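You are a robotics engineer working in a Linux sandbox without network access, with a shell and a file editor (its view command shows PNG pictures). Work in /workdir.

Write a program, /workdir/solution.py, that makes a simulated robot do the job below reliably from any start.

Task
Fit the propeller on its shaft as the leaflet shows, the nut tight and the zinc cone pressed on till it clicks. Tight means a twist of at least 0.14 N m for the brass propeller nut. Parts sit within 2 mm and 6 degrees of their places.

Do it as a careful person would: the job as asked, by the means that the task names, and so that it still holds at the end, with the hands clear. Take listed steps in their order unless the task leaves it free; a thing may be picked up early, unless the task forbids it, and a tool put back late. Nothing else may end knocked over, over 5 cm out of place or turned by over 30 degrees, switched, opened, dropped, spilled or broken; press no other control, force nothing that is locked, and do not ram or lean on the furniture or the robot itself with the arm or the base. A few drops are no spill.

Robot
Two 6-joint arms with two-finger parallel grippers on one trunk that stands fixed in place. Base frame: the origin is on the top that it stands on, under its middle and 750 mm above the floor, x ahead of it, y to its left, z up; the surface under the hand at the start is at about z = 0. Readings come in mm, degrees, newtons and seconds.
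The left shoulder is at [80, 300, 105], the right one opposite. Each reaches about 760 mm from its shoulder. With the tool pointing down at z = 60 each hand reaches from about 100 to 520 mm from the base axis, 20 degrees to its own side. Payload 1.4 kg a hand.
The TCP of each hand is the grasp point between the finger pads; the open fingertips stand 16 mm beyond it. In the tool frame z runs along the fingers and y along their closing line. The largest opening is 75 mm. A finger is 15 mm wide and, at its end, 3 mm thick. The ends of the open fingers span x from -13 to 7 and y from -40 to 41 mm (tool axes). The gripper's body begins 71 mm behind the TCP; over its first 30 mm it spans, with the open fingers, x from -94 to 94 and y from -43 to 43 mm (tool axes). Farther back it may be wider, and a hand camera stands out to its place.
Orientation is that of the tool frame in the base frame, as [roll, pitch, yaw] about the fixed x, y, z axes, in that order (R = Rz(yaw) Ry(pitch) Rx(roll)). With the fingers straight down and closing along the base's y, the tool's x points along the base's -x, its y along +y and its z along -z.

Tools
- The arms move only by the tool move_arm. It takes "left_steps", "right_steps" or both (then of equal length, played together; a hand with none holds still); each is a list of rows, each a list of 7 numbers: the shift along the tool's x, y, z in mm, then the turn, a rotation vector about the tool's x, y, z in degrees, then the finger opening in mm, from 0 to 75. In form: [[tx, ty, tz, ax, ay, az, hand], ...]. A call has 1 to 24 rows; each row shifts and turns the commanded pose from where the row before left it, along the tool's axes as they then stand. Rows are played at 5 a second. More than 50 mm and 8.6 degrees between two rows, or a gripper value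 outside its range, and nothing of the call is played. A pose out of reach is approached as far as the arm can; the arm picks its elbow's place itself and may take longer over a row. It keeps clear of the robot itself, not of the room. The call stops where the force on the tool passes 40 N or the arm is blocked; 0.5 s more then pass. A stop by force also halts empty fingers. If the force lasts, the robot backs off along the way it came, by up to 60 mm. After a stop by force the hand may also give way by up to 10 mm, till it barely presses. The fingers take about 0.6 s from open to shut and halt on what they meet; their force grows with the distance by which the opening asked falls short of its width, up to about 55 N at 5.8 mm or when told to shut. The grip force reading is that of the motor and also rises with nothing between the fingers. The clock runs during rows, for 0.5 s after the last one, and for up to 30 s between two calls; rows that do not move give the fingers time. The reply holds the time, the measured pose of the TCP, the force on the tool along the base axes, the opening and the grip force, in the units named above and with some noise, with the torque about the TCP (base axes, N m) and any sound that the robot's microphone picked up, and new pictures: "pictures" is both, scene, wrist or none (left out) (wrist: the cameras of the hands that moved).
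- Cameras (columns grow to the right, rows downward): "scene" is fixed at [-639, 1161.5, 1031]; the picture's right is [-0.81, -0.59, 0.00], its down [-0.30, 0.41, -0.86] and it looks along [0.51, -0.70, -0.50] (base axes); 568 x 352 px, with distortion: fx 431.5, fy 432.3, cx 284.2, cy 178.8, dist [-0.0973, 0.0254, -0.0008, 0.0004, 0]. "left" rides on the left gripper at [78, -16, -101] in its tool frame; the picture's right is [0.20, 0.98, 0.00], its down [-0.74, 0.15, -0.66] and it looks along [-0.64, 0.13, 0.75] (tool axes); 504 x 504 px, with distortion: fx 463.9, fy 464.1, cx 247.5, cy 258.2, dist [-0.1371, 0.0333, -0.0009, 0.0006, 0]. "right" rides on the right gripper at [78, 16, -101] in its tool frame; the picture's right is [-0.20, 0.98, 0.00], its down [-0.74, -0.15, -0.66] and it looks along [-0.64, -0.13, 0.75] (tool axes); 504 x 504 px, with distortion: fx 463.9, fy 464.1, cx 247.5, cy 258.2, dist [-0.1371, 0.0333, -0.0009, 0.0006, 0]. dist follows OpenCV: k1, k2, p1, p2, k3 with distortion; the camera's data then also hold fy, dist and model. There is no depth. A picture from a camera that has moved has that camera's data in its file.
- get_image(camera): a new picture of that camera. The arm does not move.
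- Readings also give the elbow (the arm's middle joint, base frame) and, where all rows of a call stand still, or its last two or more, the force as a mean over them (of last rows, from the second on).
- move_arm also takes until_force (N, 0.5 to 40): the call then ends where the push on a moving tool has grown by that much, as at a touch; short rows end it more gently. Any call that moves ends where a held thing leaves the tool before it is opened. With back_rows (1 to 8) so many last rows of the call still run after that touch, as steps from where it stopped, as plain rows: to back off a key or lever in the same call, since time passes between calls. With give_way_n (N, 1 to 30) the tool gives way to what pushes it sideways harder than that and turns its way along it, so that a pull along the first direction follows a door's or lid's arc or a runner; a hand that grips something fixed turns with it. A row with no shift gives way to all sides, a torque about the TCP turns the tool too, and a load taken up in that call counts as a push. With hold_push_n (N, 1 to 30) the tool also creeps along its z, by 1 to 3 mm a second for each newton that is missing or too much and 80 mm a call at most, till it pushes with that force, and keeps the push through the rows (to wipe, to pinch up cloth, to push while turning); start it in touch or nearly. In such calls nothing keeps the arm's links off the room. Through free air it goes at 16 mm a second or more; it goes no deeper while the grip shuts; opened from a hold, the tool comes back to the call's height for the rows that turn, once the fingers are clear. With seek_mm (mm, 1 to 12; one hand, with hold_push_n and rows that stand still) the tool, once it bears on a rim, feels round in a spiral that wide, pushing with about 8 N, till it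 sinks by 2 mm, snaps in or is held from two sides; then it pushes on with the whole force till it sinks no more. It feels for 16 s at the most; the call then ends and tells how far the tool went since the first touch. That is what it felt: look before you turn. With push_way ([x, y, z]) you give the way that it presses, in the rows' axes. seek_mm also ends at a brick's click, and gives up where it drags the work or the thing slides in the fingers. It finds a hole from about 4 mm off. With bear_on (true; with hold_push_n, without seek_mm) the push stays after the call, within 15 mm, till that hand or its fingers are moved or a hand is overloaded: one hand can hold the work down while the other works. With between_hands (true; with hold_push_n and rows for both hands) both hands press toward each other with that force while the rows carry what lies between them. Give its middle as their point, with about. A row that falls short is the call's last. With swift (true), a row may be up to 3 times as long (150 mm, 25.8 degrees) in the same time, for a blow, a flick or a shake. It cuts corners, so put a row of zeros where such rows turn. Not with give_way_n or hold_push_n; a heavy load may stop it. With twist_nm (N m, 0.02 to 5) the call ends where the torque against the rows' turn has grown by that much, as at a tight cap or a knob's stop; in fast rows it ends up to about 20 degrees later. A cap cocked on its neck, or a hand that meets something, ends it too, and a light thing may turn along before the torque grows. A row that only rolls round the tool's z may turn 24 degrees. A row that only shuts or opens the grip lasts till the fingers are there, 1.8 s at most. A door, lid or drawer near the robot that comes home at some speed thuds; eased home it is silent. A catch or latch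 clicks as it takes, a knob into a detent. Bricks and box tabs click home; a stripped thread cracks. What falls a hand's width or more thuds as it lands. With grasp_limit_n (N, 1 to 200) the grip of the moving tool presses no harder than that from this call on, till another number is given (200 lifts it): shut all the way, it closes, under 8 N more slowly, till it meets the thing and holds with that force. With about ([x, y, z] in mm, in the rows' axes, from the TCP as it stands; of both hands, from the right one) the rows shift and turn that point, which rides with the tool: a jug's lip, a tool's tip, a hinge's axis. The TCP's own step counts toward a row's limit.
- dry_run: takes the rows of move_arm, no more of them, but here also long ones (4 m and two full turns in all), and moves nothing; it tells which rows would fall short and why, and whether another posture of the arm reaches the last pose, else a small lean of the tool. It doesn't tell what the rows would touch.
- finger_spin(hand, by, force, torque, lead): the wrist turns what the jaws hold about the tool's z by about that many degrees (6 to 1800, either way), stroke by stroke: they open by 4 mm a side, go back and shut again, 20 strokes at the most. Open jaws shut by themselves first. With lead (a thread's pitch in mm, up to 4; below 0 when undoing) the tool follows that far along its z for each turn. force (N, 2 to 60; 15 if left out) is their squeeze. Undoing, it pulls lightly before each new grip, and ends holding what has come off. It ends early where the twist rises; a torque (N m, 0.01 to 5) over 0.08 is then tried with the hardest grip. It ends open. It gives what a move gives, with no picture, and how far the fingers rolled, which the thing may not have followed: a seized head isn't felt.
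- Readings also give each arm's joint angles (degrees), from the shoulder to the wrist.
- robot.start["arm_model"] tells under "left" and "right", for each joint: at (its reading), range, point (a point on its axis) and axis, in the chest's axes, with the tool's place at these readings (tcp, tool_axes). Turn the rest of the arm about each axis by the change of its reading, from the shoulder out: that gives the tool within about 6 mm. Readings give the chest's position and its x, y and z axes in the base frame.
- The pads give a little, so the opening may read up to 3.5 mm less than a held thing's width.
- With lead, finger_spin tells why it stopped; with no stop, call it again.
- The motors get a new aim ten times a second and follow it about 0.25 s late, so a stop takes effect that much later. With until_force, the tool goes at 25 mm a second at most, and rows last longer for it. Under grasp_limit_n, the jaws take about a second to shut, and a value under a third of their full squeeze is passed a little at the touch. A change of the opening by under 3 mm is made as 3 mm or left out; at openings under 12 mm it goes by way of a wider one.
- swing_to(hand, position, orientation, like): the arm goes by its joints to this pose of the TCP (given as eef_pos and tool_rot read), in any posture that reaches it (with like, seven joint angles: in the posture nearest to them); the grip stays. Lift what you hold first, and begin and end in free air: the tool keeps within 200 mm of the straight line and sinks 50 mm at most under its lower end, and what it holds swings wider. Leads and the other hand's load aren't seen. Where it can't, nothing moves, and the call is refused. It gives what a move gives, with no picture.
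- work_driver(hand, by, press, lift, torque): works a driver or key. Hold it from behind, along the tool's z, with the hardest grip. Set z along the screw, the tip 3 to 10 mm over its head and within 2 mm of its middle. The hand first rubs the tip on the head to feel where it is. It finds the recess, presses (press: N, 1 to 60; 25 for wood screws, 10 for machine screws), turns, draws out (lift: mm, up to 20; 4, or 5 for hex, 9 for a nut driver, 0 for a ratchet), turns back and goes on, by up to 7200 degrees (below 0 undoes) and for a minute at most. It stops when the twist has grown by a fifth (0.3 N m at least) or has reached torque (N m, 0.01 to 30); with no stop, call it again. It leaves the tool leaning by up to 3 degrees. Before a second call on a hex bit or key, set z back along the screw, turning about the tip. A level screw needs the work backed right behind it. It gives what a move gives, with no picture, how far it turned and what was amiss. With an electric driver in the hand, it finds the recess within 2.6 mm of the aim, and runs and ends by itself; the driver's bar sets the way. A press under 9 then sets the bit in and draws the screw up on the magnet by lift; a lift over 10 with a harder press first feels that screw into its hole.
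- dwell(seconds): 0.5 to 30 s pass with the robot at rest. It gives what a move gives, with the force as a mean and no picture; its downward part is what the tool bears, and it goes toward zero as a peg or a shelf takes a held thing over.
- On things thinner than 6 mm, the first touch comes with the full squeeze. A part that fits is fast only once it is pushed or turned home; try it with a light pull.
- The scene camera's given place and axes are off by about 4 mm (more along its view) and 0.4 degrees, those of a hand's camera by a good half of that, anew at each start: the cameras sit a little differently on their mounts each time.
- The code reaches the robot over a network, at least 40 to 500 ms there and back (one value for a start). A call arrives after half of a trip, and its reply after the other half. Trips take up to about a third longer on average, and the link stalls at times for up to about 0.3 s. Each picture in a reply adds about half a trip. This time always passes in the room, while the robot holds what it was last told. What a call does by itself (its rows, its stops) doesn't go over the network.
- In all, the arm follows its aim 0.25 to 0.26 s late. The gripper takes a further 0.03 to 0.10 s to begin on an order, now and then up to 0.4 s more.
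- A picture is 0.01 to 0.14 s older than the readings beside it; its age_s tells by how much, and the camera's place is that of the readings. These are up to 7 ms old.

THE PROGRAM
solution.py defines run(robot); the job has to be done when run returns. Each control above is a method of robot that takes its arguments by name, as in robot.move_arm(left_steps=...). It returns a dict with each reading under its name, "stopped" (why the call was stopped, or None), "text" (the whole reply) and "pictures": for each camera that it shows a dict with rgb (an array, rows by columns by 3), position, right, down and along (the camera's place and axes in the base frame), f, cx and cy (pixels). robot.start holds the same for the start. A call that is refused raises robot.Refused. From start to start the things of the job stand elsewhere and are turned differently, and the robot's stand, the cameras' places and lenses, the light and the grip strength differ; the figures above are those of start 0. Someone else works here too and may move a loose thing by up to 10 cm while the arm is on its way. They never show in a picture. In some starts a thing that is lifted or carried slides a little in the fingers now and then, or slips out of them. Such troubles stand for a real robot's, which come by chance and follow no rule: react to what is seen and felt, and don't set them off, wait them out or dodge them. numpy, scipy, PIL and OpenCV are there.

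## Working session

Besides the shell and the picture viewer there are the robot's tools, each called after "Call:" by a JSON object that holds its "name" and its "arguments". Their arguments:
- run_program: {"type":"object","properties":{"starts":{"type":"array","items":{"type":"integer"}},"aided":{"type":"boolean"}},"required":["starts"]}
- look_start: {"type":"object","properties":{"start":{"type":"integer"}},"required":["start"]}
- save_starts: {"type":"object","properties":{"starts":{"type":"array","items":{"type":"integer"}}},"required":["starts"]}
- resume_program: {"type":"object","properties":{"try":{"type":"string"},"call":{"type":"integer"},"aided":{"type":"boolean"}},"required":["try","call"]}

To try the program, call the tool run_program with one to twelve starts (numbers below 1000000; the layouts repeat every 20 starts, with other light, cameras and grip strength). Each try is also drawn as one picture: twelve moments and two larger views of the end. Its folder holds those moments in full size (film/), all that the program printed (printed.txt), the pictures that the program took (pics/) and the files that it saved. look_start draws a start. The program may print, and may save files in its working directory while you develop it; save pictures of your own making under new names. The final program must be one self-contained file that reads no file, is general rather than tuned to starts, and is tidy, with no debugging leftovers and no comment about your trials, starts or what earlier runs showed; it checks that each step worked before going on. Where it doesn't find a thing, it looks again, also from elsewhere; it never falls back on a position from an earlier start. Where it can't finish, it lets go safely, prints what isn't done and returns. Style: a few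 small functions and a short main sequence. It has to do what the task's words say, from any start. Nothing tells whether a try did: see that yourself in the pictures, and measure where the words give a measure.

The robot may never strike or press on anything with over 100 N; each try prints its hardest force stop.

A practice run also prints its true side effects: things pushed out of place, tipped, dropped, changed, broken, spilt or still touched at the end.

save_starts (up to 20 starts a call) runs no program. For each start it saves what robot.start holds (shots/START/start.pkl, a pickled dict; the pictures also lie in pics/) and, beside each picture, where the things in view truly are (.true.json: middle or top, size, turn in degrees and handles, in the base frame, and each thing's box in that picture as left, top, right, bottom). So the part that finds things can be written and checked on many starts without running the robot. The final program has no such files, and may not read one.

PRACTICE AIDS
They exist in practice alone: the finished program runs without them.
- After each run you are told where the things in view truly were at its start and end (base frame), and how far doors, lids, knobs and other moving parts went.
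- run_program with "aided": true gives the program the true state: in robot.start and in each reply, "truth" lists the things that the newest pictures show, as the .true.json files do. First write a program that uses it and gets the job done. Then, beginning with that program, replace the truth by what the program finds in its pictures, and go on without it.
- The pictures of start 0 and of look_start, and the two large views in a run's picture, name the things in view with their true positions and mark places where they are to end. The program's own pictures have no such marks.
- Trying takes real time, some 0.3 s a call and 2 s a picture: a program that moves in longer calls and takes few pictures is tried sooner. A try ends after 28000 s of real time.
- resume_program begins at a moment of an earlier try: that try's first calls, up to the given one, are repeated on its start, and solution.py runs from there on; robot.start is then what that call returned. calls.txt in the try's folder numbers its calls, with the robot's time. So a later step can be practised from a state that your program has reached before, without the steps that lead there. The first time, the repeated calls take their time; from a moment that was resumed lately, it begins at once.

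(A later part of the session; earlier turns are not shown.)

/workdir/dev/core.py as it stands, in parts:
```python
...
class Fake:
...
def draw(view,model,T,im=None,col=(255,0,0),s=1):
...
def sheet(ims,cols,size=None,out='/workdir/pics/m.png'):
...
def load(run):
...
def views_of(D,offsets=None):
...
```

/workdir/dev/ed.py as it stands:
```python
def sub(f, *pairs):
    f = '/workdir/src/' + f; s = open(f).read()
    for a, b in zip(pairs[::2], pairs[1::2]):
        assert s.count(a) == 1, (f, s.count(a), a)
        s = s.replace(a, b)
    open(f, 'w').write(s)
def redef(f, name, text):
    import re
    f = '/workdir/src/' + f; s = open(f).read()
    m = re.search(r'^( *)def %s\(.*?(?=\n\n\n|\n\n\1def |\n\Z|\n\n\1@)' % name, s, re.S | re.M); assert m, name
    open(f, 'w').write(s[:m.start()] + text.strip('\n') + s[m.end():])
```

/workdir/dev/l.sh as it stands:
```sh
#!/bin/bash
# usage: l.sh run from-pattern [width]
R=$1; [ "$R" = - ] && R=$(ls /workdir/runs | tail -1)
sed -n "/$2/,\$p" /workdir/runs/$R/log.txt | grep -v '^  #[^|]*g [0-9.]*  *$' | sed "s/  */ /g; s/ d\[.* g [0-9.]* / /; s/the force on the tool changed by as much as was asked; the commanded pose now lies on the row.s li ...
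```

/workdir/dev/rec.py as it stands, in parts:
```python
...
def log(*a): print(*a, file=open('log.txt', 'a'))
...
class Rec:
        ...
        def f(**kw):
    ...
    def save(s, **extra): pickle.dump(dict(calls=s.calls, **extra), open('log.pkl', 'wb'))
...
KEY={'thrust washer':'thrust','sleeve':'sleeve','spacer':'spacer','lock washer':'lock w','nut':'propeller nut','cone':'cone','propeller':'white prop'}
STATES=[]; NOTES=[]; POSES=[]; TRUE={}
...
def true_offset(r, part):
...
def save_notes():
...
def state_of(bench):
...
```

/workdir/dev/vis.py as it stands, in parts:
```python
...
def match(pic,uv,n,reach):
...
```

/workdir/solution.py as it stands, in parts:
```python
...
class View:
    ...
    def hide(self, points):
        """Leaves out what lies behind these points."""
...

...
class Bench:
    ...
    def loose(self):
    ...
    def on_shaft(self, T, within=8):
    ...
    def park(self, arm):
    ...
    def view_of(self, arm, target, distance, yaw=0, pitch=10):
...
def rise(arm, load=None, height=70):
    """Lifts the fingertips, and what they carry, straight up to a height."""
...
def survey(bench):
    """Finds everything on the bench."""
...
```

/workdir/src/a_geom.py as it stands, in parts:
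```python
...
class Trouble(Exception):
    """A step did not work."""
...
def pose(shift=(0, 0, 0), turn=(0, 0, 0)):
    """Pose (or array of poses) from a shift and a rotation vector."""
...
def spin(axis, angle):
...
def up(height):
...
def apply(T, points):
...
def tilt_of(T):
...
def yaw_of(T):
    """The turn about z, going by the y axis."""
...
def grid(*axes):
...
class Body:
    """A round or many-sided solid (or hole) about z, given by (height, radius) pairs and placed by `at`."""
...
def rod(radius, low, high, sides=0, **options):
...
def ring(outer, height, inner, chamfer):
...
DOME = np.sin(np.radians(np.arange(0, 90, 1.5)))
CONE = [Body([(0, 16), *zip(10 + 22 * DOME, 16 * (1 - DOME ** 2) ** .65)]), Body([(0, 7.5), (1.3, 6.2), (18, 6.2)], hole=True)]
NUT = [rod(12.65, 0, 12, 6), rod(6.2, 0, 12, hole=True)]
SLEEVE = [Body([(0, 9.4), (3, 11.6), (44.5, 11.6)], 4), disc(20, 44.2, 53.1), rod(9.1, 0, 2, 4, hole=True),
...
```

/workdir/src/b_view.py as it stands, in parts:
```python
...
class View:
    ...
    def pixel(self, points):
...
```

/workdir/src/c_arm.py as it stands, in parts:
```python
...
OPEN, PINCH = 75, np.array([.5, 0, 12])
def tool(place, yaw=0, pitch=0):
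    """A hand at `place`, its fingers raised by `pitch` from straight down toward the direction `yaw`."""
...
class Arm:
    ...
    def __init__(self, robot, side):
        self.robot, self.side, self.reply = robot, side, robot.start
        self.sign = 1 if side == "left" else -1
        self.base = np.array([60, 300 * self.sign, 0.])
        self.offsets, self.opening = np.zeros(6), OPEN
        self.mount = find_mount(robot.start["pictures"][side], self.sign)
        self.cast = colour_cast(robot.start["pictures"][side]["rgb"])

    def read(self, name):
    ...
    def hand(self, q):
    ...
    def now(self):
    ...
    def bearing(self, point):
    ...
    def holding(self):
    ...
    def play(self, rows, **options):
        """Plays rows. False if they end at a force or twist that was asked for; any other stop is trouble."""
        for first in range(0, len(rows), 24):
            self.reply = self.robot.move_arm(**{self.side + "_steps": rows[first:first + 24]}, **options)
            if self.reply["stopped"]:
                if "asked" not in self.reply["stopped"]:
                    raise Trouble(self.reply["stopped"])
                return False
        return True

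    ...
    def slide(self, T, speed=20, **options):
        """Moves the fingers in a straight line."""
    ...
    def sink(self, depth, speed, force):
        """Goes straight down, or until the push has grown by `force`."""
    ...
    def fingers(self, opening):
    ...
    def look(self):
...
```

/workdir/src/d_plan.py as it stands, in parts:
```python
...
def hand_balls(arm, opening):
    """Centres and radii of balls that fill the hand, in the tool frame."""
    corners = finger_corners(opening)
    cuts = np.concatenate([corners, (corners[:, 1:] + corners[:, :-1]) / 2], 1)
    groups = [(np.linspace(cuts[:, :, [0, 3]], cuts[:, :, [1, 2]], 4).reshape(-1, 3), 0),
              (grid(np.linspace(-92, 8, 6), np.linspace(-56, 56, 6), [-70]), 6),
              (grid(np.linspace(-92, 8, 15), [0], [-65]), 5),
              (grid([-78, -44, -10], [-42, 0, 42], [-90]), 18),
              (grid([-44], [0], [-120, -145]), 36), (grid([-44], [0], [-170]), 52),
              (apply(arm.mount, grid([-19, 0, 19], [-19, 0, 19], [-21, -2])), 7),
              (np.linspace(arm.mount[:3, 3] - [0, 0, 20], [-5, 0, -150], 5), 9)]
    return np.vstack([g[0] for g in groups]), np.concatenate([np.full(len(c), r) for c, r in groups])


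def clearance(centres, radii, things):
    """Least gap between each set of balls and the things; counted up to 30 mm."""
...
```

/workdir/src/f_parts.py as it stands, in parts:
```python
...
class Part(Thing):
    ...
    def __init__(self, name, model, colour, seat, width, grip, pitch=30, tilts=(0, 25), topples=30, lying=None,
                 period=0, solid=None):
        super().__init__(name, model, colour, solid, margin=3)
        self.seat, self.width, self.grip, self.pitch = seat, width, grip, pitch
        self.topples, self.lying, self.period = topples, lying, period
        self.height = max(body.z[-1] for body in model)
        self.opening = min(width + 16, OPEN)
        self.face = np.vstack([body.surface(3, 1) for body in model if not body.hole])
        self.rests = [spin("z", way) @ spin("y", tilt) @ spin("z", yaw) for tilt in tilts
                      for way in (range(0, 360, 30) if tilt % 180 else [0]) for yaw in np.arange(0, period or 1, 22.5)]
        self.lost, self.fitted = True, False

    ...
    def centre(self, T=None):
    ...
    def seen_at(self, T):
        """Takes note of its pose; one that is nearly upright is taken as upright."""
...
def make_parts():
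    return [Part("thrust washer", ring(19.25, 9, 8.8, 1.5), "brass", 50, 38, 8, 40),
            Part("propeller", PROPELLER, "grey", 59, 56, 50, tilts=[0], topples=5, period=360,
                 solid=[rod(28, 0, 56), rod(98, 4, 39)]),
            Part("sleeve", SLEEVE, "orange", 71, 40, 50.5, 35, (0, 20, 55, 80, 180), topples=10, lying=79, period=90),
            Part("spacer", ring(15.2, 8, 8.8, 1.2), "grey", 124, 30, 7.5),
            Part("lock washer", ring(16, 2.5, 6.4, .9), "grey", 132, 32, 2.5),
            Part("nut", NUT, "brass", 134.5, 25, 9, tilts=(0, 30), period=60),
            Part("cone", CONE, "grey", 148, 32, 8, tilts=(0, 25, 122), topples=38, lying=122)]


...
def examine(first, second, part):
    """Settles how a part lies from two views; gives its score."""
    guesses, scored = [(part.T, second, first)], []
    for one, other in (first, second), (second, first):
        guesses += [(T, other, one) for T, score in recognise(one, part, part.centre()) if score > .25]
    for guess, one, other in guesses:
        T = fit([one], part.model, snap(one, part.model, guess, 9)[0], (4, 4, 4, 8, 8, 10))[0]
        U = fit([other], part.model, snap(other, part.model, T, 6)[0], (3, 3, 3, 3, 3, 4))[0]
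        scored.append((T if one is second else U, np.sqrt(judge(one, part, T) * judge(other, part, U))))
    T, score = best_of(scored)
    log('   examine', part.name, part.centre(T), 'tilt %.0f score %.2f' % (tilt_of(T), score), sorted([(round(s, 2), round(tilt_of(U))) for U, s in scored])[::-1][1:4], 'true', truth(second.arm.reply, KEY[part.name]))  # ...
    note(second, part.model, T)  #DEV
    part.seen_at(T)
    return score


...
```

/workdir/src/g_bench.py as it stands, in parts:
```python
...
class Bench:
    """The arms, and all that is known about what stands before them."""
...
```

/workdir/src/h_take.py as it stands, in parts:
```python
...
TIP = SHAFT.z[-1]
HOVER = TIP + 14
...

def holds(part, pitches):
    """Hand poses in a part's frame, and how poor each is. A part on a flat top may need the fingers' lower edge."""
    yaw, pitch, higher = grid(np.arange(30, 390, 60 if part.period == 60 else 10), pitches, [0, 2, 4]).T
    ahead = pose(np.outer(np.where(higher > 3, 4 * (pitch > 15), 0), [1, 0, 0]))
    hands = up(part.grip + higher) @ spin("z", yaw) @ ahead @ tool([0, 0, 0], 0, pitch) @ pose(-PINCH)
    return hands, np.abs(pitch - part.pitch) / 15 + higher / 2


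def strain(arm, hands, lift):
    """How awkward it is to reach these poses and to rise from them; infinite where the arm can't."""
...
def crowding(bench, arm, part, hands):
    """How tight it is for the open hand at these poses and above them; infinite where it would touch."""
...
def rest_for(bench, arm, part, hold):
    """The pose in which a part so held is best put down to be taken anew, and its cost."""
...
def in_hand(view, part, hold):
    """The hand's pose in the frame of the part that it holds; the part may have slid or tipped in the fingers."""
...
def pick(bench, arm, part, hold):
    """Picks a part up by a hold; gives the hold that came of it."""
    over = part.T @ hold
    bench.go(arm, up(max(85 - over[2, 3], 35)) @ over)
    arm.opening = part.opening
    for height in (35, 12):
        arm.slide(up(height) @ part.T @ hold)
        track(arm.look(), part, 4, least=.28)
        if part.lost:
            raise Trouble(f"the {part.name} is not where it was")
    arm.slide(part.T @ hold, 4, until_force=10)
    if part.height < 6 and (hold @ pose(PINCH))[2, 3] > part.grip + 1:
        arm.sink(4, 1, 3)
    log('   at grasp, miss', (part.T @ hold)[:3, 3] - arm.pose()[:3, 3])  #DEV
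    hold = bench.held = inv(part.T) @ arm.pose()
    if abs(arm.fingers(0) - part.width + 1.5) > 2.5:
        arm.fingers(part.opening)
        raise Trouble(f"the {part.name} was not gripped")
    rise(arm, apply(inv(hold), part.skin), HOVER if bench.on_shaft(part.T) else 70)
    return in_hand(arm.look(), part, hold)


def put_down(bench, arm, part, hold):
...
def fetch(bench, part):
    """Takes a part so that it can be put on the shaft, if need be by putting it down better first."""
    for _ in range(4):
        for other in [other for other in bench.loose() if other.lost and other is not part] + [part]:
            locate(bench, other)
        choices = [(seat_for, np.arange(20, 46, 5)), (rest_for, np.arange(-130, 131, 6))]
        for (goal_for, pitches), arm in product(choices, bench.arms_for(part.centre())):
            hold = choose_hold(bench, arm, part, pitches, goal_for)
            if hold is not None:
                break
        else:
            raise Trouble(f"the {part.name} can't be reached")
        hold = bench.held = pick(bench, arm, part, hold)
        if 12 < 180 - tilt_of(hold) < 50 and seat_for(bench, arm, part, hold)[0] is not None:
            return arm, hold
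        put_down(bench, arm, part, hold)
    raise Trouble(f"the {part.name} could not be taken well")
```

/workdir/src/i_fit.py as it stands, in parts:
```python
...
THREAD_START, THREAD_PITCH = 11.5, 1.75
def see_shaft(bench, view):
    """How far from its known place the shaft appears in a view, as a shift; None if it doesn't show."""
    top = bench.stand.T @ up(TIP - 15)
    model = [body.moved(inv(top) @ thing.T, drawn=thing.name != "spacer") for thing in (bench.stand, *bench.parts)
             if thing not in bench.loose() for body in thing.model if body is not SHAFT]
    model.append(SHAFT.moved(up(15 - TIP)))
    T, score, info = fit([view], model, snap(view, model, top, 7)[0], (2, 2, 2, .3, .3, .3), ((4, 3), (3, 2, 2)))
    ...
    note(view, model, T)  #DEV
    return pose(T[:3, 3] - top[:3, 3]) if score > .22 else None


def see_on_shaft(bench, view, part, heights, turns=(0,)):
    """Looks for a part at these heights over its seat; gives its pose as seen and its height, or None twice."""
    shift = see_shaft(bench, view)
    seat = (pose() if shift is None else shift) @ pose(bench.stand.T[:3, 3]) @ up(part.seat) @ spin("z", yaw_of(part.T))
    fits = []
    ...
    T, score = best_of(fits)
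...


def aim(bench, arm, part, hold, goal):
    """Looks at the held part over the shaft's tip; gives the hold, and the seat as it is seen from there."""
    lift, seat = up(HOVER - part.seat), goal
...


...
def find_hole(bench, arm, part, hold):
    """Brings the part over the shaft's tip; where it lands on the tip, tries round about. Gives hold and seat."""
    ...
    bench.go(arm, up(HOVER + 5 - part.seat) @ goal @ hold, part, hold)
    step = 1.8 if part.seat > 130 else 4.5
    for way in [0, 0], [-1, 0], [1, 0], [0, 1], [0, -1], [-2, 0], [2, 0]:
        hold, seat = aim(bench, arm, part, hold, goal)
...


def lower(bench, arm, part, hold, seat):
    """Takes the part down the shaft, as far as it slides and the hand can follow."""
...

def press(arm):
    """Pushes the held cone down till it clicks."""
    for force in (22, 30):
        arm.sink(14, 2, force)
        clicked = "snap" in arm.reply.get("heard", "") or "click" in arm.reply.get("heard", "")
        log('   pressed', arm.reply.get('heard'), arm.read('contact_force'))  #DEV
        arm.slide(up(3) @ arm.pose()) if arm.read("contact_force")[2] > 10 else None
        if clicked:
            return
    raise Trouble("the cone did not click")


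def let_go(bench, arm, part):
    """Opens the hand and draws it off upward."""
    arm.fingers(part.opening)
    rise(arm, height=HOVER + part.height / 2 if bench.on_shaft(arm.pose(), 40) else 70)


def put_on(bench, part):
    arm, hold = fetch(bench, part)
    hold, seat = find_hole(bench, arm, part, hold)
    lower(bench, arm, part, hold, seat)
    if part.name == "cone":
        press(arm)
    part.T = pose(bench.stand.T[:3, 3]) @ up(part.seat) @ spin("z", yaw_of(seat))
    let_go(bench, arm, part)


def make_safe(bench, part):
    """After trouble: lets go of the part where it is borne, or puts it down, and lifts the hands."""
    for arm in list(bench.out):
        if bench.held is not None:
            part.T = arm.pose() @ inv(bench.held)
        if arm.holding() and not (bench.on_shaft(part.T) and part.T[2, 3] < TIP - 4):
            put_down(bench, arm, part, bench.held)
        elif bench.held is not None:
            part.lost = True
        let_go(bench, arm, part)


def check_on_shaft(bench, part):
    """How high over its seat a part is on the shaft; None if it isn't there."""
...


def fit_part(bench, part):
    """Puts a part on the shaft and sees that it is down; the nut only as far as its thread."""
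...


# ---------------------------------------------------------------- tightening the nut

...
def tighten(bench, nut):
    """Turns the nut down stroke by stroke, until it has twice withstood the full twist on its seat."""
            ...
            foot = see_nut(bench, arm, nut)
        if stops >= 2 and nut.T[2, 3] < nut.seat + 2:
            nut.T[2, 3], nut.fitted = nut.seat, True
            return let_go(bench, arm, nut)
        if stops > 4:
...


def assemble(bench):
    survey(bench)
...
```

```bash
cd /workdir && cat > dev/stat.py <<'E'
# usage: stat.py run-globs : one line a run, then aim biases
import glob,re,sys,numpy as np,collections
np.set_printoptions(suppress=True,precision=1)
B=collections.defaultdict(list); H=collections.defaultdict(list)
num=lambda s:np.array(s.split(),float)
for d in sorted(sum([glob.glob('/workdir/runs/'+a+'*') for a in sys.argv[1:]],[])):
    L=open(d+'/log.txt').read(); part=None; tries=collections.Counter(); picks=collections.Counter(); wig=collections.Counter()
    for l in L.split('\n'):
        if l.startswith('== '): part=l[3:].split()[0]
        m=re.match(r'\s+aim (.*?) \[(.*?)\] yaw (\S+) true \[(.*?)\]',l)
        if m and m[1]!='propeller':
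            e=num(m[4])-num(m[2]); a=np.radians(float(m[3])); B[m[1]].append([e[0]*np.cos(a)+e[1]*np.sin(a),-e[0]*np.sin(a)+e[1]*np.cos(a),e[2]])
        m=re.match(r'\s+on shaft (.*?) \[(.*?)\] score (\S+) true \[(.*?)\]',l)
        if m and float(m[3])>.3: H[m[1]].append([num(m[2])[2]-num(m[4])[2]+{'thrust washer':50,'propeller':59,'sleeve':71,'spacer':124,'lock washer':132,'nut':134.5,'cone':148}[m[1]],float(m[3])])
        tries[part]+=l.startswith('   over'); picks[part]+='at grasp' in l; wig[part]+=l.startswith('   height')
    P=['thrust','propeller','sleeve','spacer','lock','nut','cone']; f=lambda c:''.join(str(min(c[p],9)) for p in P)
    st=re.findall(r'stroke \d+ w \S+ turned (\S+) (\S+)',L)
    print(d.split('/')[-1],'DONE' if '== DONE' in L else 'FAILED','picks',f(picks),'overs',f(tries),'lowers',f(wig),'strokes',len(st),[a for a,b in st if b=='True'],'notflats',L.count('not flats'),'trouble',L.count('TROUBLE'),'slips',L.count('TROUBLE stopped'),'thud',L.count("heard: thud"))
if '-q' not in sys.argv:
    for k,v in B.items(): print(k,len(v),'true-est fwd/side/z',np.mean(v,0),'sd',np.std(v,0))
    for k,v in H.items(): print(k,len(v),'on-shaft height error, score',np.mean(v,0).round(2),'min',np.min(v,0).round(2),'max',np.max(v,0).round(2))
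E
python3 dev/stat.py 021 022
```

```text
021_start14 DONE picks 2131111 overs 1112112 lowers 2121112 strokes 22 ['15', '6'] notflats 0 trouble 2 slips 1 thud 0
021_start2 DONE picks 1111111 overs 1111111 lowers 2111111 strokes 38 ['34', '1'] notflats 0 trouble 0 slips 0 thud 0
021_start9 DONE picks 1111112 overs 1111111 lowers 2111111 strokes 41 ['23', '0'] notflats 0 trouble 3 slips 0 thud 0
022_start10 DONE picks 1121112 overs 1111112 lowers 2111116 strokes 42 ['40', '4'] notflats 0 trouble 1 slips 0 thud 0
022_start12 DONE picks 1111111 overs 1111112 lowers 2111111 strokes 42 ['27', '4'] notflats 0 trouble 1 slips 0 thud 0
022_start5 DONE picks 1111111 overs 1111222 lowers 2131111 strokes 42 ['46', '3'] notflats 0 trouble 0 slips 0 thud 0
022_start9 DONE picks 1111115 overs 1111111 lowers 2131112 strokes 42 ['50', '5'] notflats 0 trouble 2 slips 0 thud 0
thrust washer 14 true-est fwd/side/z [ 1.   0.  -0.8] sd [0.5 0.3 0.3]
sleeve 14 true-est fwd/side/z [ 0.8  0.4 -1.1] sd [1.1 0.5 0.5]
spacer 16 true-est fwd/side/z [ 0.7 -0.2 -0.6] sd [2.1 0.6 0.5]
lock washer 16 true-est fwd/side/z [-0.9  0.3  0.2] sd [1.2 0.4 0.8]
nut 16 true-est fwd/side/z [ 0.6  0.3 -0.8] sd [1.3 0.5 0.7]
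cone 22 true-est fwd/side/z [ 1.   0.2 -1.7] sd [0.6 0.5 0.4]
thrust washer 7 on-shaft height error, score [-2.5  0.7] min [-2.9  0.7] max [-2.2  0.8]
propeller 7 on-shaft height error, score [-1.3  0.7] min [-1.6  0.6] max [-1.   0.7]
sleeve 7 on-shaft height error, score [-0.   0.6] min [-0.4  0.6] max [0.4 0.7]
spacer 7 on-shaft height error, score [0.3 0.6] min [-0.2  0.5] max [0.7 0.6]
lock washer 7 on-shaft height error, score [0.2 0.7] min [-0.4  0.7] max [1.  0.7]
nut 91 on-shaft height error, score [1.  0.7] min [0.1 0.6] max [1.7 0.8]
cone 8 on-shaft height error, score [1.6 0.7] min [1.2 0.7] max [2.  0.7]
```

```bash
cd /workdir && cat >> dev/core.py <<'E'
def bench_of(D,k):
    st=D['states'][k]; bench=Bench(Fake(D['calls'][0])); bench.unseen=[]
    for a,v in zip(bench.arms,st['arms']): a.offsets,a.mount,a.cast,a.opening=v; a.reply=D['calls'][st['n']]
    for t,T in zip((bench.stand,bench.leaflet,*bench.boards.values(),*bench.parts),st['poses']): t.T=T
    for p,f,l in zip(bench.parts,st['fitted'],st['lost']): p.fitted=f; p.lost=l
    return bench
log=print; note=lambda *a:None; truth=lambda *a:None; KEY={p.name:p.name for p in make_parts()}; true_offset=lambda *a:None
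E
cat > dev/v3.py <<'E'
exec(open('/workdir/dev/core.py').read())
D=load('022_start9'); bench=bench_of(D,6); part=bench.parts[6]; arm=bench.right
for n,side,fn,name,T in D['poses']:
    if fn=='examine' and name=='cone':
        part.T=T; ax=T[:3,2]; t=[t for t in D['calls'][n]['truth'] if 'cone' in t['name']]
        print(n,part.centre(),'tilt %.0f'%tilt_of(T),'top points %.0f'%(np.degrees(np.arctan2(ax[1],ax[0]))-arm.bearing(T[:3,3])),'dist %.0f'%norm(T[:2,3]-arm.base[:2]),t and (t[0]['centre'],t[0]['tilt']))
        for p in (-98,-92,-86,-80,-74,74,80,86,92,98):
            ways,cost=holds(part,[p]); gap=clearance(apply(part.T,part.skin),0,bench.supports); hands=up(-gap*(abs(gap)<12))@part.T@ways
            s=strain(arm,hands,70); ok=np.isfinite(s); c=crowding(bench,arm,part,hands[ok]) if ok.any() else []
            good=np.flatnonzero(ok)[np.isfinite(c)] if ok.any() else []
            print('  ',p,ok.sum(),len(good),len(good) and ('%.1f'%(s[ok]+c).min(), '%.1f'%rest_for(bench,arm,part,ways[good[0]])[1]),end=';')
        print()
E
python3 dev/v3.py; python3 dev/see.py 022_start9 473,479,492,499 380
```

```text
457 [ 303.78 -487.83   10.47] tilt 122 top points -48 dist 298 ([309.0, -485.0, 14.0], 122)
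   -98 3 0 0;   -92 0 0 0;   -86 0 0 0;   -80 0 0 0;   -74 0 0 0;   74 1 0 0;   80 12 0 0;   86 15 0 0;   92 21 4 ('2.0', '8.0');   98 24 8 ('1.7', '7.9');
476 [ 266.25 -351.94   19.44] tilt 119 top points -38 dist 201 ([270.0, -348.0, 23.0], 122)
   -98 0 0 0;   -92 0 0 0;   -86 0 0 0;   -80 0 0 0;   -74 0 0 0;   74 0 0 0;   80 0 0 0;   86 11 0 0;   92 22 5 ('2.2', '8.0');   98 25 8 ('1.6', '7.9');
494 [ 277.88 -339.93   20.27] tilt 103 top points -89 dist 221 ([281.0, -337.0, 23.0], 106)
   -98 18 13 ('1.4', '8.4');   -92 16 12 ('1.7', '8.7');   -86 15 12 ('1.9', '5.3');   -80 15 9 ('2.3', '4.7');   -74 15 9 ('2.7', '4.7');   74 21 11 ('1.8', '3.5');   80 18 11 ('1.7', '3.9');   86 18 11 ('1.7', '4.5');   92 18 11 ('1.6', '8.0');   98 18 12 ('1.5', '7.9');
511 [ 284.97 -339.41   20.69] tilt 102 top points -96 dist 230 ([289.0, -337.0, 24.0], 104)
   -98 18 14 ('1.3', '8.4');   -92 18 13 ('1.4', '8.7');   -86 18 12 ('1.7', '5.3');   -80 18 12 ('1.9', '4.7');   -74 15 9 ('2.2', '4.7');   74 18 11 ('1.9', '3.5');   80 18 11 ('1.8', '3.9');   86 18 11 ('1.7', '4.5');   92 18 12 ('1.6', '8.0');   98 17 14 ('1.5', '7.9');
525 [ 284.92 -339.53   20.96] tilt 102 top points -96 dist 230 ([289.0, -337.0, 24.0], 104)
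   -98 18 14 ('1.3', '8.4');   -92 18 13 ('1.4', '8.7');   -86 18 12 ('1.7', '5.3');   -80 18 12 ('1.9', '4.7');   -74 15 9 ('2.2', '4.7');   74 18 11 ('1.9', '3.5');   80 18 11 ('1.8', '3.9');   86 18 11 ('1.7', '4.5');   92 18 12 ('1.6', '8.0');   98 17 14 ('1.5', '7.9');
```

View /workdir/pics/m.png

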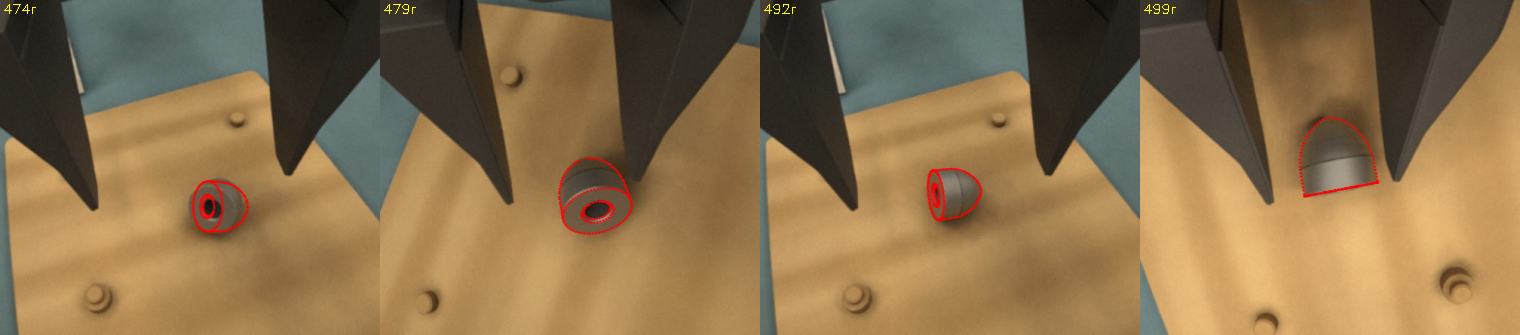

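```bash
cd /workdir && cat > dev/v4.py <<'E'
exec(open('/workdir/dev/core.py').read())
for run,n in (('022_start9',500),('021_start9',471)):
    D=load(run); bench=bench_of(D,6); arm=bench.right
    for k in (n-1,n,n+1):
        arm.reply=D['calls'][k]; H=arm.pose(); F=arm.read('contact_force'); M=arm.read('ft_torque'); q=arm.now()
        c,r=hand_balls(arm,48); w=apply(H,c); low=np.argsort(w[:,2]-r)[:1]; body=np.flatnonzero(r>0); lb=body[np.argmin((w[:,2]-r)[body])]
        print(k,H[:3,3],'lean %.0f'%(180-tilt_of(H)),'F',F,'M',M,'F tool',F@H[:3,:3],'M tool',M@H[:3,:3],'low',c[low],(w[:,2]-r)[low],c[lb],(w[:,2]-r)[lb],q,arm.read('gripper_width'))
E
python3 dev/v4.py; grep -A3 "^  #500 \|^  #499 " runs/022_start9/log.txt | cut -c1-330|head -5;  python3 -c "
import glob;print(glob.glob('/workdir/runs/022_start9/film/*'))"
```

```text
499 [ 272.45 -337.47   48.83] lean 47 F [ 1.4 -4.1 15.4] M [-1.69  0.72  0.38] F tool [  7.92   4.64 -13.1 ] M tool [ 0.83 -1.68 -0.14] low [[-92. -56. -70.]] [16.11] [-92. -56. -70.] 16.106009366305358 [-44.65  16.52 127.05  61.89 -37.28  41.02] 47.5
500 [ 271.72 -335.75   47.85] lean 46 F [-0.5 -1.2  4.9] M [-0.53  0.23  0.12] F tool [ 2.56  0.52 -4.34] M tool [ 0.26 -0.53 -0.04] low [[-92. -56. -70.]] [17.02] [-92. -56. -70.] 17.02415561114897 [-44.33  15.53 127.9   61.02 -36.81  42.22] 47.8
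501 [ 272.92 -334.66   48.9 ] lean 47 F [ 0.3 -0.2  2.7] M [-0.01 -0.04  0.05] F tool [ 1.76  0.8  -1.92] M tool [ 0.01  0.01 -0.06] low [[-92. -56. -70.]] [15.98] [-92. -56. -70.] 15.975606458969285 [-44.39  15.77 128.04  61.   -37.8   42.18] 26.7
470 [ 294.5  -481.96   37.43] lean 42 F [0.  0.1 1. ] M [0.03 0.01 0.02] F tool [ 0.62  0.39 -0.69] M tool [0.02 0.03 0.  ] low [[-92. -56. -70.]] [11.41] [-92. -56. -70.] 11.40670271327824 [-60.05  29.78 104.36  62.07 -36.54  29.18] 48.0
471 [ 294.67 -481.76   32.27] lean 42 F [ 0.8 -1.6  5.2] M [-0.48  0.31  0.12] F tool [ 1.38  3.14 -4.3 ] M tool [ 0.36 -0.44 -0.14] low [[-92. -56. -70.]] [5.78] [-92. -56. -70.] 5.779965143845196 [-60.07  30.47 104.77  61.12 -36.71  29.16] 47.8
472 [ 295.97 -480.54   32.49] lean 43 F [ 0.6 -2.1  0.4] M [0.   0.03 0.  ] F tool [-1.59  1.09 -1.1 ] M tool [ 0.03 -0.01  0.02] low [[-92. -56. -70.]] [5.36] [-92. -56. -70.] 5.364829754460921 [-59.83  30.57 104.76  61.17 -36.97  29.32] 30.2
  #499 t930.8 r n1 d[0. 0. 0. 0. 0. 0.] w48 {'pictures': 'wrist'} -> [273.3, -336.8, 40.4] F [1.4, -4.1, 15.4] M [-1.69, 0.72, 0.38] w 47.5 g 0.1  
   track cone [ 273.  -334.6   23. ] tilt 103 score 0.29
  #500 t932.6 r n4 d[-9.1 -3.2 12.2  0.  -4.1 -0.5] w48 {'until_force': 10} -> [272.6, -335.3, 39.4] F [-0.5, -1.2, 4.9] M [-0.53, 0.23, 0.12] w 47.8 g 0.1 stopped in row 4 (right hand): the force on the tool changed by as much as was asked; the commanded pose now lies on the row's line, as far along as the tool got {'stopped in
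   at grasp, miss [ -0.7   0.8 -14.5]
  #501 t933.9 r n1 d[0. 0. 0. 0. 0. 0.] w0 {} -> [273.8, -334.0, 40.4] F [0.3, -0.2, 2.7] M [-0.01, -0.04, 0.05] w 26.7 g 53.8  
['/workdir/runs/022_start9/film/08_661s.png', '/workdir/runs/022_start9/film/10_954s.png', '/workdir/runs/022_start9/film/04_198s.png', '/workdir/runs/022_start9/film/03_141s.png', '/workdir/runs/022_start9/film/11_1060s.png', '/workdir/runs/022_start9/film/05_282s.png', '/workdir/runs/022_start9/film/07_481s.png', '/workdir/runs/022_start9/film/02_85s.png', '/workdir/runs/022_start9/film/00_0s.png', '/workdir/runs/022_start9/film/06_348s.png', '/workdir/runs/022_start9/film/09_817s.png', '/workdir/runs/022_start9/film/01_43s.png']
```

```bash
cd /workdir && dev/l.sh 022_start5 '== sleeve' 130 | grep -v '^ track\|^ #\|^ plan\|^ at gr' | sed '/strokes/,/== cone/d' | head -75
```

```text
== sleeve
 in hand sleeve [ 0.2 0.2 -1.1 0.5 0.5 0.7] score 0.73
 in hand sleeve [-0.1 0. 0.2 -0.1 0.1 -0.2] score 0.77
 shaft [-1. -1.6 -0.8] score 0.39
 aim sleeve [ 0.2 -0.2 175.1] yaw 40 true [ 2. 1. 173.4] tilt 1 yaw 31.0
 in hand sleeve [-0. 0. 0. -0. -0. -0.] score 0.77
 shaft [-2.1 -1.1 -0.4] score 0.60
 aim sleeve [ -0.2 0.1 172.5] yaw 39 true [ 1. 1. 170.4] tilt 0 yaw 30.0
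 over [0, 0] [-0.8 0.1 91.9] true [ 1. 1. 161.4] tilt 0 yaw 30.0
 then [-0.2 0.1 -8.3] true [ 1. 1. 150.4] tilt 0 yaw 30.0
 height 3.6 of -0.3 true [ 0. 0. 73.5] tilt 0 yaw 30.0
 height 3.4 of -0.3 true [ 0. 0. 73.5] tilt 0 yaw 29.0
 height 2.0 of -0.3 true [ 0. 0. 73.5] tilt 0 yaw 28.0
 shaft [ 1. -0.9 -0.6] score 0.45
 on shaft sleeve [-0.6 -0.1 0.7 0.6 -0.6 0.9] score 0.62 true [ 0. 0. 71.5] tilt 0 yaw 28.0
== spacer
 in hand spacer [ 1.8 -0.3 -3.5 -0.3 1.2 0.3] score 0.70
 in hand spacer [-0.1 -0.2 0.2 0.1 -0.5 -0.2] score 0.60
 shaft [-0.9 -1.4 -0.7] score 0.59
 aim spacer [ 0.8 0.5 172.6] yaw 60 true [ 1. 1. 172.] tilt 0 yaw -147.0
 in hand spacer [-0. -0. -0. -0.1 0. 0.4] score 0.60
 shaft [-1.5 -1.4 -0.4] score 0.60
 aim spacer [ 1.2 1.5 173.9] yaw 60 true [ 2. 2. 173.] tilt 1 yaw -147.0
 over [0, 0] [ 0.1 -0.2 38. ] true [ 1. 1. 161.] tilt 1 yaw -147.0
 then [ -0.8 0.3 -10.3] true [ 0. 1. 149.] tilt 1 yaw -147.0
 height 0.7 of -0.3 true [ 0. 1. 124.] tilt 1 yaw -147.0
 shaft [-0.5 -0.1 -1.1] score 0.44
 on shaft spacer [-0.4 -0.3 -0.2 -0.4 0.3 0.8] score 0.64 true [ 0. 1. 124.] tilt 0 yaw -147.0
== lock washer
 in hand lock washer [-1.3 1. 1. -0.1 0. -0.3] score 0.70
 in hand lock washer [ 0. 0. -0. -0.1 0. -0.2] score 0.72
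 shaft [-2.1 -2.5 0.3] score 0.50
 aim lock washer [ 1.7 0.7 173.6] yaw 60 true [ 1. 0. 173.8] tilt 1 yaw -62.0
 in hand lock washer [ 0. 0. -0.1 -0. 0.1 -0. ] score 0.73
 shaft [-1.5 -0.4 -1.3] score 0.50
 aim lock washer [ -0.6 -2.6 174. ] yaw 60 true [ 0. -2. 172.8] tilt 1 yaw -62.0
 over [0, 0] [-0.4 0.7 31.4] true [ 0. 2. 161.8] tilt 0 yaw -62.0
 then [-0.4 -0.3 -0.3] true [ 0. 1. 158.8] tilt 0 yaw -62.0
 in hand lock washer [-0. -0. 0. -0.1 -0. -0.2] score 0.72
 shaft [-1.6 -1.9 -0.2] score 0.51
 aim lock washer [ 0.6 1.8 174.4] yaw 60 true [ 0. 2. 174.8] tilt 0 yaw -62.0
 in hand lock washer [-0. -0. 0. -0.1 -0. -0.1] score 0.72
 shaft [-1.6 -2.5 -0.1] score 0.49
 aim lock washer [ 0.1 0.6 174.3] yaw 60 true [ 0. 0. 174.8] tilt 1 yaw -62.0
 over [-1, 0] [ 0.4 -0.1 30.7] true [ -1. -2. 162.8] tilt 1 yaw -63.0
 then [ 0.7 1.3 -7.6] true [ 0. -1. 151.8] tilt 0 yaw -63.0
 height -0.2 of -0.1 true [ 0. -1. 131.8] tilt 0 yaw -63.0
 shaft [-0.5 -0.3 -0.8] score 0.45
 on shaft lock washer [ 0.1 -0.4 -0.6 0.5 0.8 -0.4] score 0.68 true [ 0. -1. 131.8] tilt 0 yaw -63.0
== nut
 in hand nut [ 0.5 0.2 -0.4 0.4 0.3 -0.6] score 0.81
 in hand nut [ 0.1 0. -0.1 0.1 0.1 0. ] score 0.82
 shaft [-1.7 -0.3 -1.7] score 0.50
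 aim nut [ 1.4 -0.2 174.2] yaw 60 true [ 3. 2. 172.] tilt 1 yaw 62.0
 in hand nut [-0. -0. 0. 0. -0. 0.] score 0.81
 shaft [-1.8 -0.3 -1.7] score 0.49
 aim nut [ -0.2 -0.3 173.4] yaw 60 true [ 1. 2. 171.] tilt 0 yaw 62.0
 over [0, 0] [ 0.1 0. 28.6] true [ 0. 3. 161.] tilt 0 yaw 62.0
 then [0.4 0.2 2.1] true [ 0. 3. 160.] tilt 0 yaw 62.0
 in hand nut [ 0. -0. -0. 0.1 0.1 0. ] score 0.81
 shaft [-1.1 -2.8 -0.6] score 0.50
 aim nut [ 0.9 3.1 174.7] yaw 60 true [ 1. 4. 174.] tilt 0 yaw 62.0
 in hand nut [-0. -0. 0. -0.1 -0.1 -0. ] score 0.81
 shaft [-0.5 -1.8 -1.4] score 0.48
 aim nut [ -0.6 -1.8 173.9] yaw 60 true [ 0. 0. 172.] tilt 0 yaw 62.0
 over [-1, 0] [ 0.2 0.1 28.5] true [ 1. 0. 161.] tilt 0 yaw 62.0
 then [-0.8 -0.5 -8.8] true [ 0. -1. 149.] tilt 0 yaw 62.0
 height 13.1 of 11.2 true [ 0. 0. 146.] tilt 0 yaw 62.0
 shaft [-0.6 0.2 -1.3] score 0.43
 on shaft nut [-0.5 0.5 12.3 -0.1 -0.7 0.7] score 0.72 true [ 0. 0. 146.] tilt 0 yaw 62.0
 in hand cone [ 0.1 -1. -0.1 0. -0.7 0.1] score 0.67
 in hand cone [-0.1 -0. 0.1 0.1 0.1 -0.9] score 0.69
 shaft [-1.3 -2.8 -0.1] score 0.55
 aim cone [ 0.7 1.7 172.1] yaw 60 true [ 1. 2. 171.] tilt 2 yaw 70.0
 in hand cone [ 0.2 0.1 -0.4 -0.2 -0.4 -0.3] score 0.59
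```

```bash
cd /workdir && grep -H "aim spacer" runs/02[12]*/log.txt | sed 's/runs.//; s/.log.txt//; s/  */ /g'; cat > dev/crop.py <<'E'
# usage: crop.py fn part zoom run... : crops round noted poses
exec(open('/workdir/dev/core.py').read())
fn,name,half=sys.argv[1],sys.argv[2].replace('_',' '),int(sys.argv[3]); ims=[]; part=[p for p in make_parts() if p.name==name][0]
for run in sys.argv[4:]:
    run,_,ks=run.partition(':'); D=load(run); st=D['states'][0]; arms,views=views_of(D,{'left':st['arms'][0][0],'right':st['arms'][1][0]})
    P=[p for p in D['poses'] if p[2]==fn and p[3]==name]
    for k in map(int,(ks or '-1').split(',')):
        n,side,_,_,T=P[k]; v=[v for v in views if v.n<=n and v.arm.side==side][-1]; s=380/2/half
        c=np.int32(v.pixel([part.centre(T)])[0]*s); im=cv2.copyMakeBorder(draw(v,part.model,T,s=s),200,200,200,200,0); ims.append(im[c[1]+10:c[1]+390,c[0]+10:c[0]+390])
sheet(ims,min(4,len(ims)))
E
python3 dev/crop.py in_hand spacer 70 022_start9 022_start10 022_start12 022_start5
```

```text
021_start14: aim spacer [ -0.7 0.1 175.4] yaw 51 true [ 2. 2. 174.] tilt 2 yaw -42.0
021_start14: aim spacer [ -1. 0.5 172. ] yaw 50 true [ 2. 3. 171.] tilt 0 yaw -42.0
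021_start14: aim spacer [ 2.3 2.2 176.7] yaw 50 true [ 6. 5. 176.] tilt 1 yaw -42.0
021_start14: aim spacer [ -1.3 -1.3 172.3] yaw 50 true [ 3. 2. 171.] tilt 1 yaw -42.0
021_start2: aim spacer [ 0.5 0.9 172.5] yaw 59 true [ 0. 0. 172.] tilt 1 yaw -132.0
021_start2: aim spacer [ 0.5 1.2 173.6] yaw 59 true [ 0. 0. 173.] tilt 1 yaw -132.0
021_start9: aim spacer [ 0.5 0. 173.2] yaw 71 true [ 0. -1. 173.] tilt 1 yaw 96.0
021_start9: aim spacer [ 0.4 -0.1 174.2] yaw 71 true [ -1. -1. 174.] tilt 1 yaw 96.0
022_start10: aim spacer [ -0.5 1.1 172.9] yaw 59 true [ 0. 1. 172.] tilt 1 yaw 98.0
022_start10: aim spacer [ -0.5 1.1 173.8] yaw 58 true [ 0. 1. 173.] tilt 1 yaw 97.0
022_start12: aim spacer [ 1.8 0.3 171.4] yaw 70 true [ 2. 0. 172.] tilt 1 yaw 89.0
022_start12: aim spacer [ -2.1 -0.1 173.8] yaw 71 true [ -2. -1. 174.] tilt 0 yaw 89.0
022_start5: aim spacer [ 0.8 0.5 172.6] yaw 60 true [ 1. 1. 172.] tilt 0 yaw -147.0
022_start5: aim spacer [ 1.2 1.5 173.9] yaw 60 true [ 2. 2. 173.] tilt 1 yaw -147.0
022_start9: aim spacer [ -0. -0.5 172.3] yaw 70 true [ -1. -1. 172.] tilt 1 yaw 95.0
022_start9: aim spacer [ 1.7 0.5 174.5] yaw 70 true [ 1. 0. 174.] tilt 1 yaw 94.0
```

View /workdir/pics/m.png

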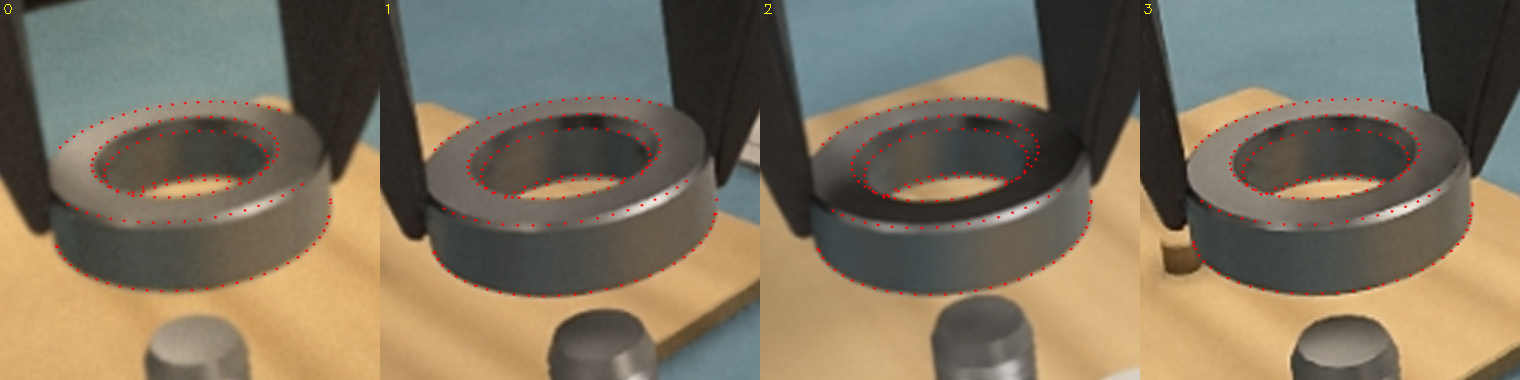

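```bash
cd /workdir && python3 - <<'E'
exec(open('/workdir/dev/ed.py').read())
sub('a_geom.py','NUT = [rod(12.65,','NUT = [rod(12.72,','Body([(0, 16), *zip(10 + 22 * DOME, 16 * (1','Body([(0, 16.15), *zip(10 + 22.3 * DOME, 16.15 * (1')
sub('f_parts.py','ring(19.25, 9, 8.8, 1.5)','ring(19.4, 9, 8.85, 1.5)','ring(16, 2.5','ring(15.92, 2.5','topples=38','topples=42')
sub('d_plan.py','''(grid(np.linspace(-92, 8, 6), np.linspace(-56, 56, 6), [-70]), 6),
              (grid(np.linspace(-92, 8, 15), [0], [-65]), 5),''','''(grid(np.linspace(-94, 8, 11), np.linspace(-56, 56, 5), [-66]), 8),''')
sub('c_arm.py','self.offsets, self.opening = np.zeros(6), OPEN','self.offsets, self.opening, self.heard = np.zeros(6), OPEN, ""',
'''            if self.reply["stopped"]:
''','''            self.heard += self.reply.get("heard") or ""
            if self.reply["stopped"]:
''')
redef('h_take.py','holds','''
def holds(part, pitches):
    """Hand poses in a part's frame, and how poor each is."""
    yaw, pitch, higher = grid(np.arange(30, 390, 60 if part.period == 60 else 10), pitches, [0, 2, 4]).T
    hands = up(part.grip + higher) @ tool([0, 0, 0], yaw, pitch) @ pose(-PINCH)
    return hands, np.abs(np.abs(pitch) - part.pitch) / 15 + higher / 2
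''')
sub('h_take.py','np.arange(-130, 131, 6)','np.arange(-130, 131, 5)')
redef('i_fit.py','aim','''
def aim(bench, arm, part, hold, goal, shifts):
    """Looks at the held part over the shaft's tip; gives the hold, and the seat as it is seen from there."""
    lift = up(HOVER - part.seat)
    for _ in range(2):
        arm.slide(lift @ pose(np.mean(shifts or [[0, 0, 0]], 0)) @ goal @ hold)
        view = arm.look()
        hold = bench.held = in_hand(view, part, hold)
        view.hide(apply(arm.pose() @ inv(hold), part.skin))
        shift = np.zeros(3) if part.name == "propeller" else see_shaft(bench, view)
        if shift is None:
            raise Trouble("the shaft is not seen")
        shifts.append(shift)
        log('   aim', part.name, (arm.pose() @ inv(hold) - pose(shift) @ goal)[:3, 3] + [0, 0, part.seat], 'yaw %.0f' % yaw_of(arm.pose()), 'true', true_offset(arm.reply, part))  #DEV
    return hold, pose(np.mean(shifts, 0)) @ goal
''')
sub('i_fit.py','return pose(T[:3, 3] - top[:3, 3]) if score > .22 else None','return T[:3, 3] - top[:3, 3] if score > .22 else None',
'seat = (pose() if shift is None else shift) @ pose(bench.stand.T[:3, 3]) @','seat = pose(bench.stand.T[:3, 3] + (0 if shift is None else shift)) @',
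'    step = 1.8 if part.seat > 130 else 4.5\n','    step, shifts = 1.8 if part.seat > 130 else 4.5, []\n','aim(bench, arm, part, hold, goal)\n','aim(bench, arm, part, hold, goal, shifts)\n')
redef('i_fit.py','press','''
def press(arm):
    """Pushes the held cone down till it clicks; False if it doesn't."""
    for force in (20, 26, 32):
        if "snap" not in arm.heard and "click" not in arm.heard:
            arm.sink(12 + force / 4, 2, force)
            log('   pressed', arm.reply.get('heard'), arm.read('contact_force'))  #DEV
    if arm.read("contact_force")[2] > 10:
        arm.slide(up(2) @ arm.pose())
    return "snap" in arm.heard or "click" in arm.heard
''')
redef('i_fit.py','let_go','''
def let_go(bench, arm, part):
    """Opens the hand and draws it off upward."""
    arm.fingers(max(part.opening, arm.opening))
    bench.held = None
    rise(arm, height=HOVER + part.height / 2 if bench.on_shaft(arm.pose(), 40) else 70)
''')
redef('i_fit.py','put_on','''
def put_on(bench, part):
    arm, hold = fetch(bench, part)
    arm.heard = ""
    hold, seat = find_hole(bench, arm, part, hold)
    if part.name == "cone":
        part.home = press(arm)
    else:
        lower(bench, arm, part, hold, seat)
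    part.T = pose(bench.stand.T[:3, 3]) @ up(part.seat) @ spin("z", yaw_of(seat))
    let_go(bench, arm, part)
''')
redef('i_fit.py','make_safe','''
def make_safe(bench, part):
    """After trouble: lets go of the part where the shaft bears it, or else puts it down, and lifts the hand."""
    for arm in list(bench.out):
        if bench.held is not None:
            part.T, part.lost = arm.pose() @ inv(bench.held), True
            if arm.holding() and not (bench.on_shaft(part.T) and part.T[2, 3] < TIP - 4):
                put_down(bench, arm, part, bench.held)
        let_go(bench, arm, part)
''')
redef('i_fit.py','check_on_shaft','''
def is_down(bench, part):
    """Whether a part that was let go at the shaft has reached its seat; the nut, its thread."""
    if part.T is None or not bench.on_shaft(part.T, 30):
        return False
    target = bench.stand.T[:3, 3] + [0, 0, (TIP + part.seat + part.height) / 2]
    view = bench.view_of(next(iter(bench.out)), target, 240, 0, 10)
    rest = THREAD_START if part.name == "nut" else 0
    T, height = see_on_shaft(bench, view, part, [rest])
    if T is None:
        T, height = see_on_shaft(bench, view, part, np.arange(0, TIP + 2 - part.seat, 3.), (0, 30))
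    part.lost = T is None
    if not part.lost:
        part.seen_at(pose(bench.stand.T[:3, 3]) @ up(part.seat + height) @ spin("z", yaw_of(T)))
    return not part.lost and height < rest + 3 and (part.home or part.name != "cone")
''')
s=open('/workdir/src/i_fit.py').read()
a=s.index('def fit_part'); b=s.index('# ---------------------------------------------------------------- tightening the nut')
s=s[:a]+s[b:]; s=s[:s.index('def assemble')].rstrip()+'\n'
open('/workdir/src/i_fit.py','w').write(s)
sub('i_fit.py','''        if stops >= 2 and nut.T[2, 3] < nut.seat + 2:
            nut.T[2, 3], nut.fitted = nut.seat, True
''','''        if stops >= 2 and nut.T[2, 3] < nut.seat + 2.6:
''')
sub('f_parts.py','self.lost, self.fitted = True, False','self.lost, self.home, self.fitted = True, False, False')
sub('h_take.py','''    arm.fingers(part.opening)
    upright =''','''    arm.fingers(part.opening)
    bench.held = None
    upright =''','''        arm.fingers(part.opening)
        raise Trouble(f"the {part.name} was not gripped")''','''        arm.fingers(part.opening)
        raise Trouble(f"the {part.name} was not gripped")''')
open('/workdir/src/j_job.py','w').write('''

# ---------------------------------------------------------------- the job

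def fit_part(bench, part):
    """Puts a part on the shaft and sees that it is down; after trouble, looks at how things stand and goes on."""
    for attempt in range(10):
        try:
            if attempt:
                make_safe(bench, part)
            if not is_down(bench, part):
                put_on(bench, part)
                if not is_down(bench, part):
                    raise Trouble("it is not down on its seat")
            if part.name == "nut":
                tighten(bench, part)
            part.T[2, 3], part.fitted = part.seat, True
            return
        except Trouble as trouble:
            print(f"{part.name}: {trouble}")
            log('!! TROUBLE', trouble)  #DEV
    raise Trouble(f"the {part.name} could not be fitted")


def clear_hands(bench):
    """Lets go of what is still held and draws the hands back, as far as that can be done."""
    for _ in range(3):
        try:
            for part in bench.loose()[:1]:
                make_safe(bench, part)
            for arm in list(bench.out):
                bench.park(arm)
            return
        except (Trouble, bench.robot.Refused) as trouble:
            print(f"clearing the hands: {trouble}")


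def run(robot):
    robot = Rec(robot)  #DEV
    bench = Bench(robot)
    try:
        survey(bench)
        for part in bench.parts:
            log('==', part.name)  #DEV
            STATES.append(state_of(bench))  #DEV
            fit_part(bench, part)
        log('== DONE', time.process_time())  #DEV
    except (Trouble, robot.Refused) as trouble:
        print(f"Stopped: {trouble}. Not fitted: {', '.join(part.name for part in bench.loose())}.")
        log('!! FAILED', trouble)  #DEV
    except Exception: import traceback; log('!! FAILED', traceback.format_exc()); print('CRASH')  #DEV
    clear_hands(bench)
    robot.save(states=STATES, notes=save_notes(), poses=POSES)  #DEV
''')
E
cat > final.sh <<'E'
#!/bin/bash
cd /workdir; cat src/[a-y]_*.py | grep -v '#DEV$' > solution.py; python3 -m py_compile solution.py && wc -l solution.py
E
chmod +x final.sh; sed -i "s/, 'true', truth(second.arm.reply, KEY\[part.name\]))/, 'true', [(t['centre'], t['tilt']) for t in [truth(second.arm.reply, KEY[part.name])] if t])/; s/sorted(\[(round(s, 2), round/sorted([(round(float(s), 2), round/" src/f_parts.py; ./build.sh dev/rec.py
```

```text
1496 solution.py
```

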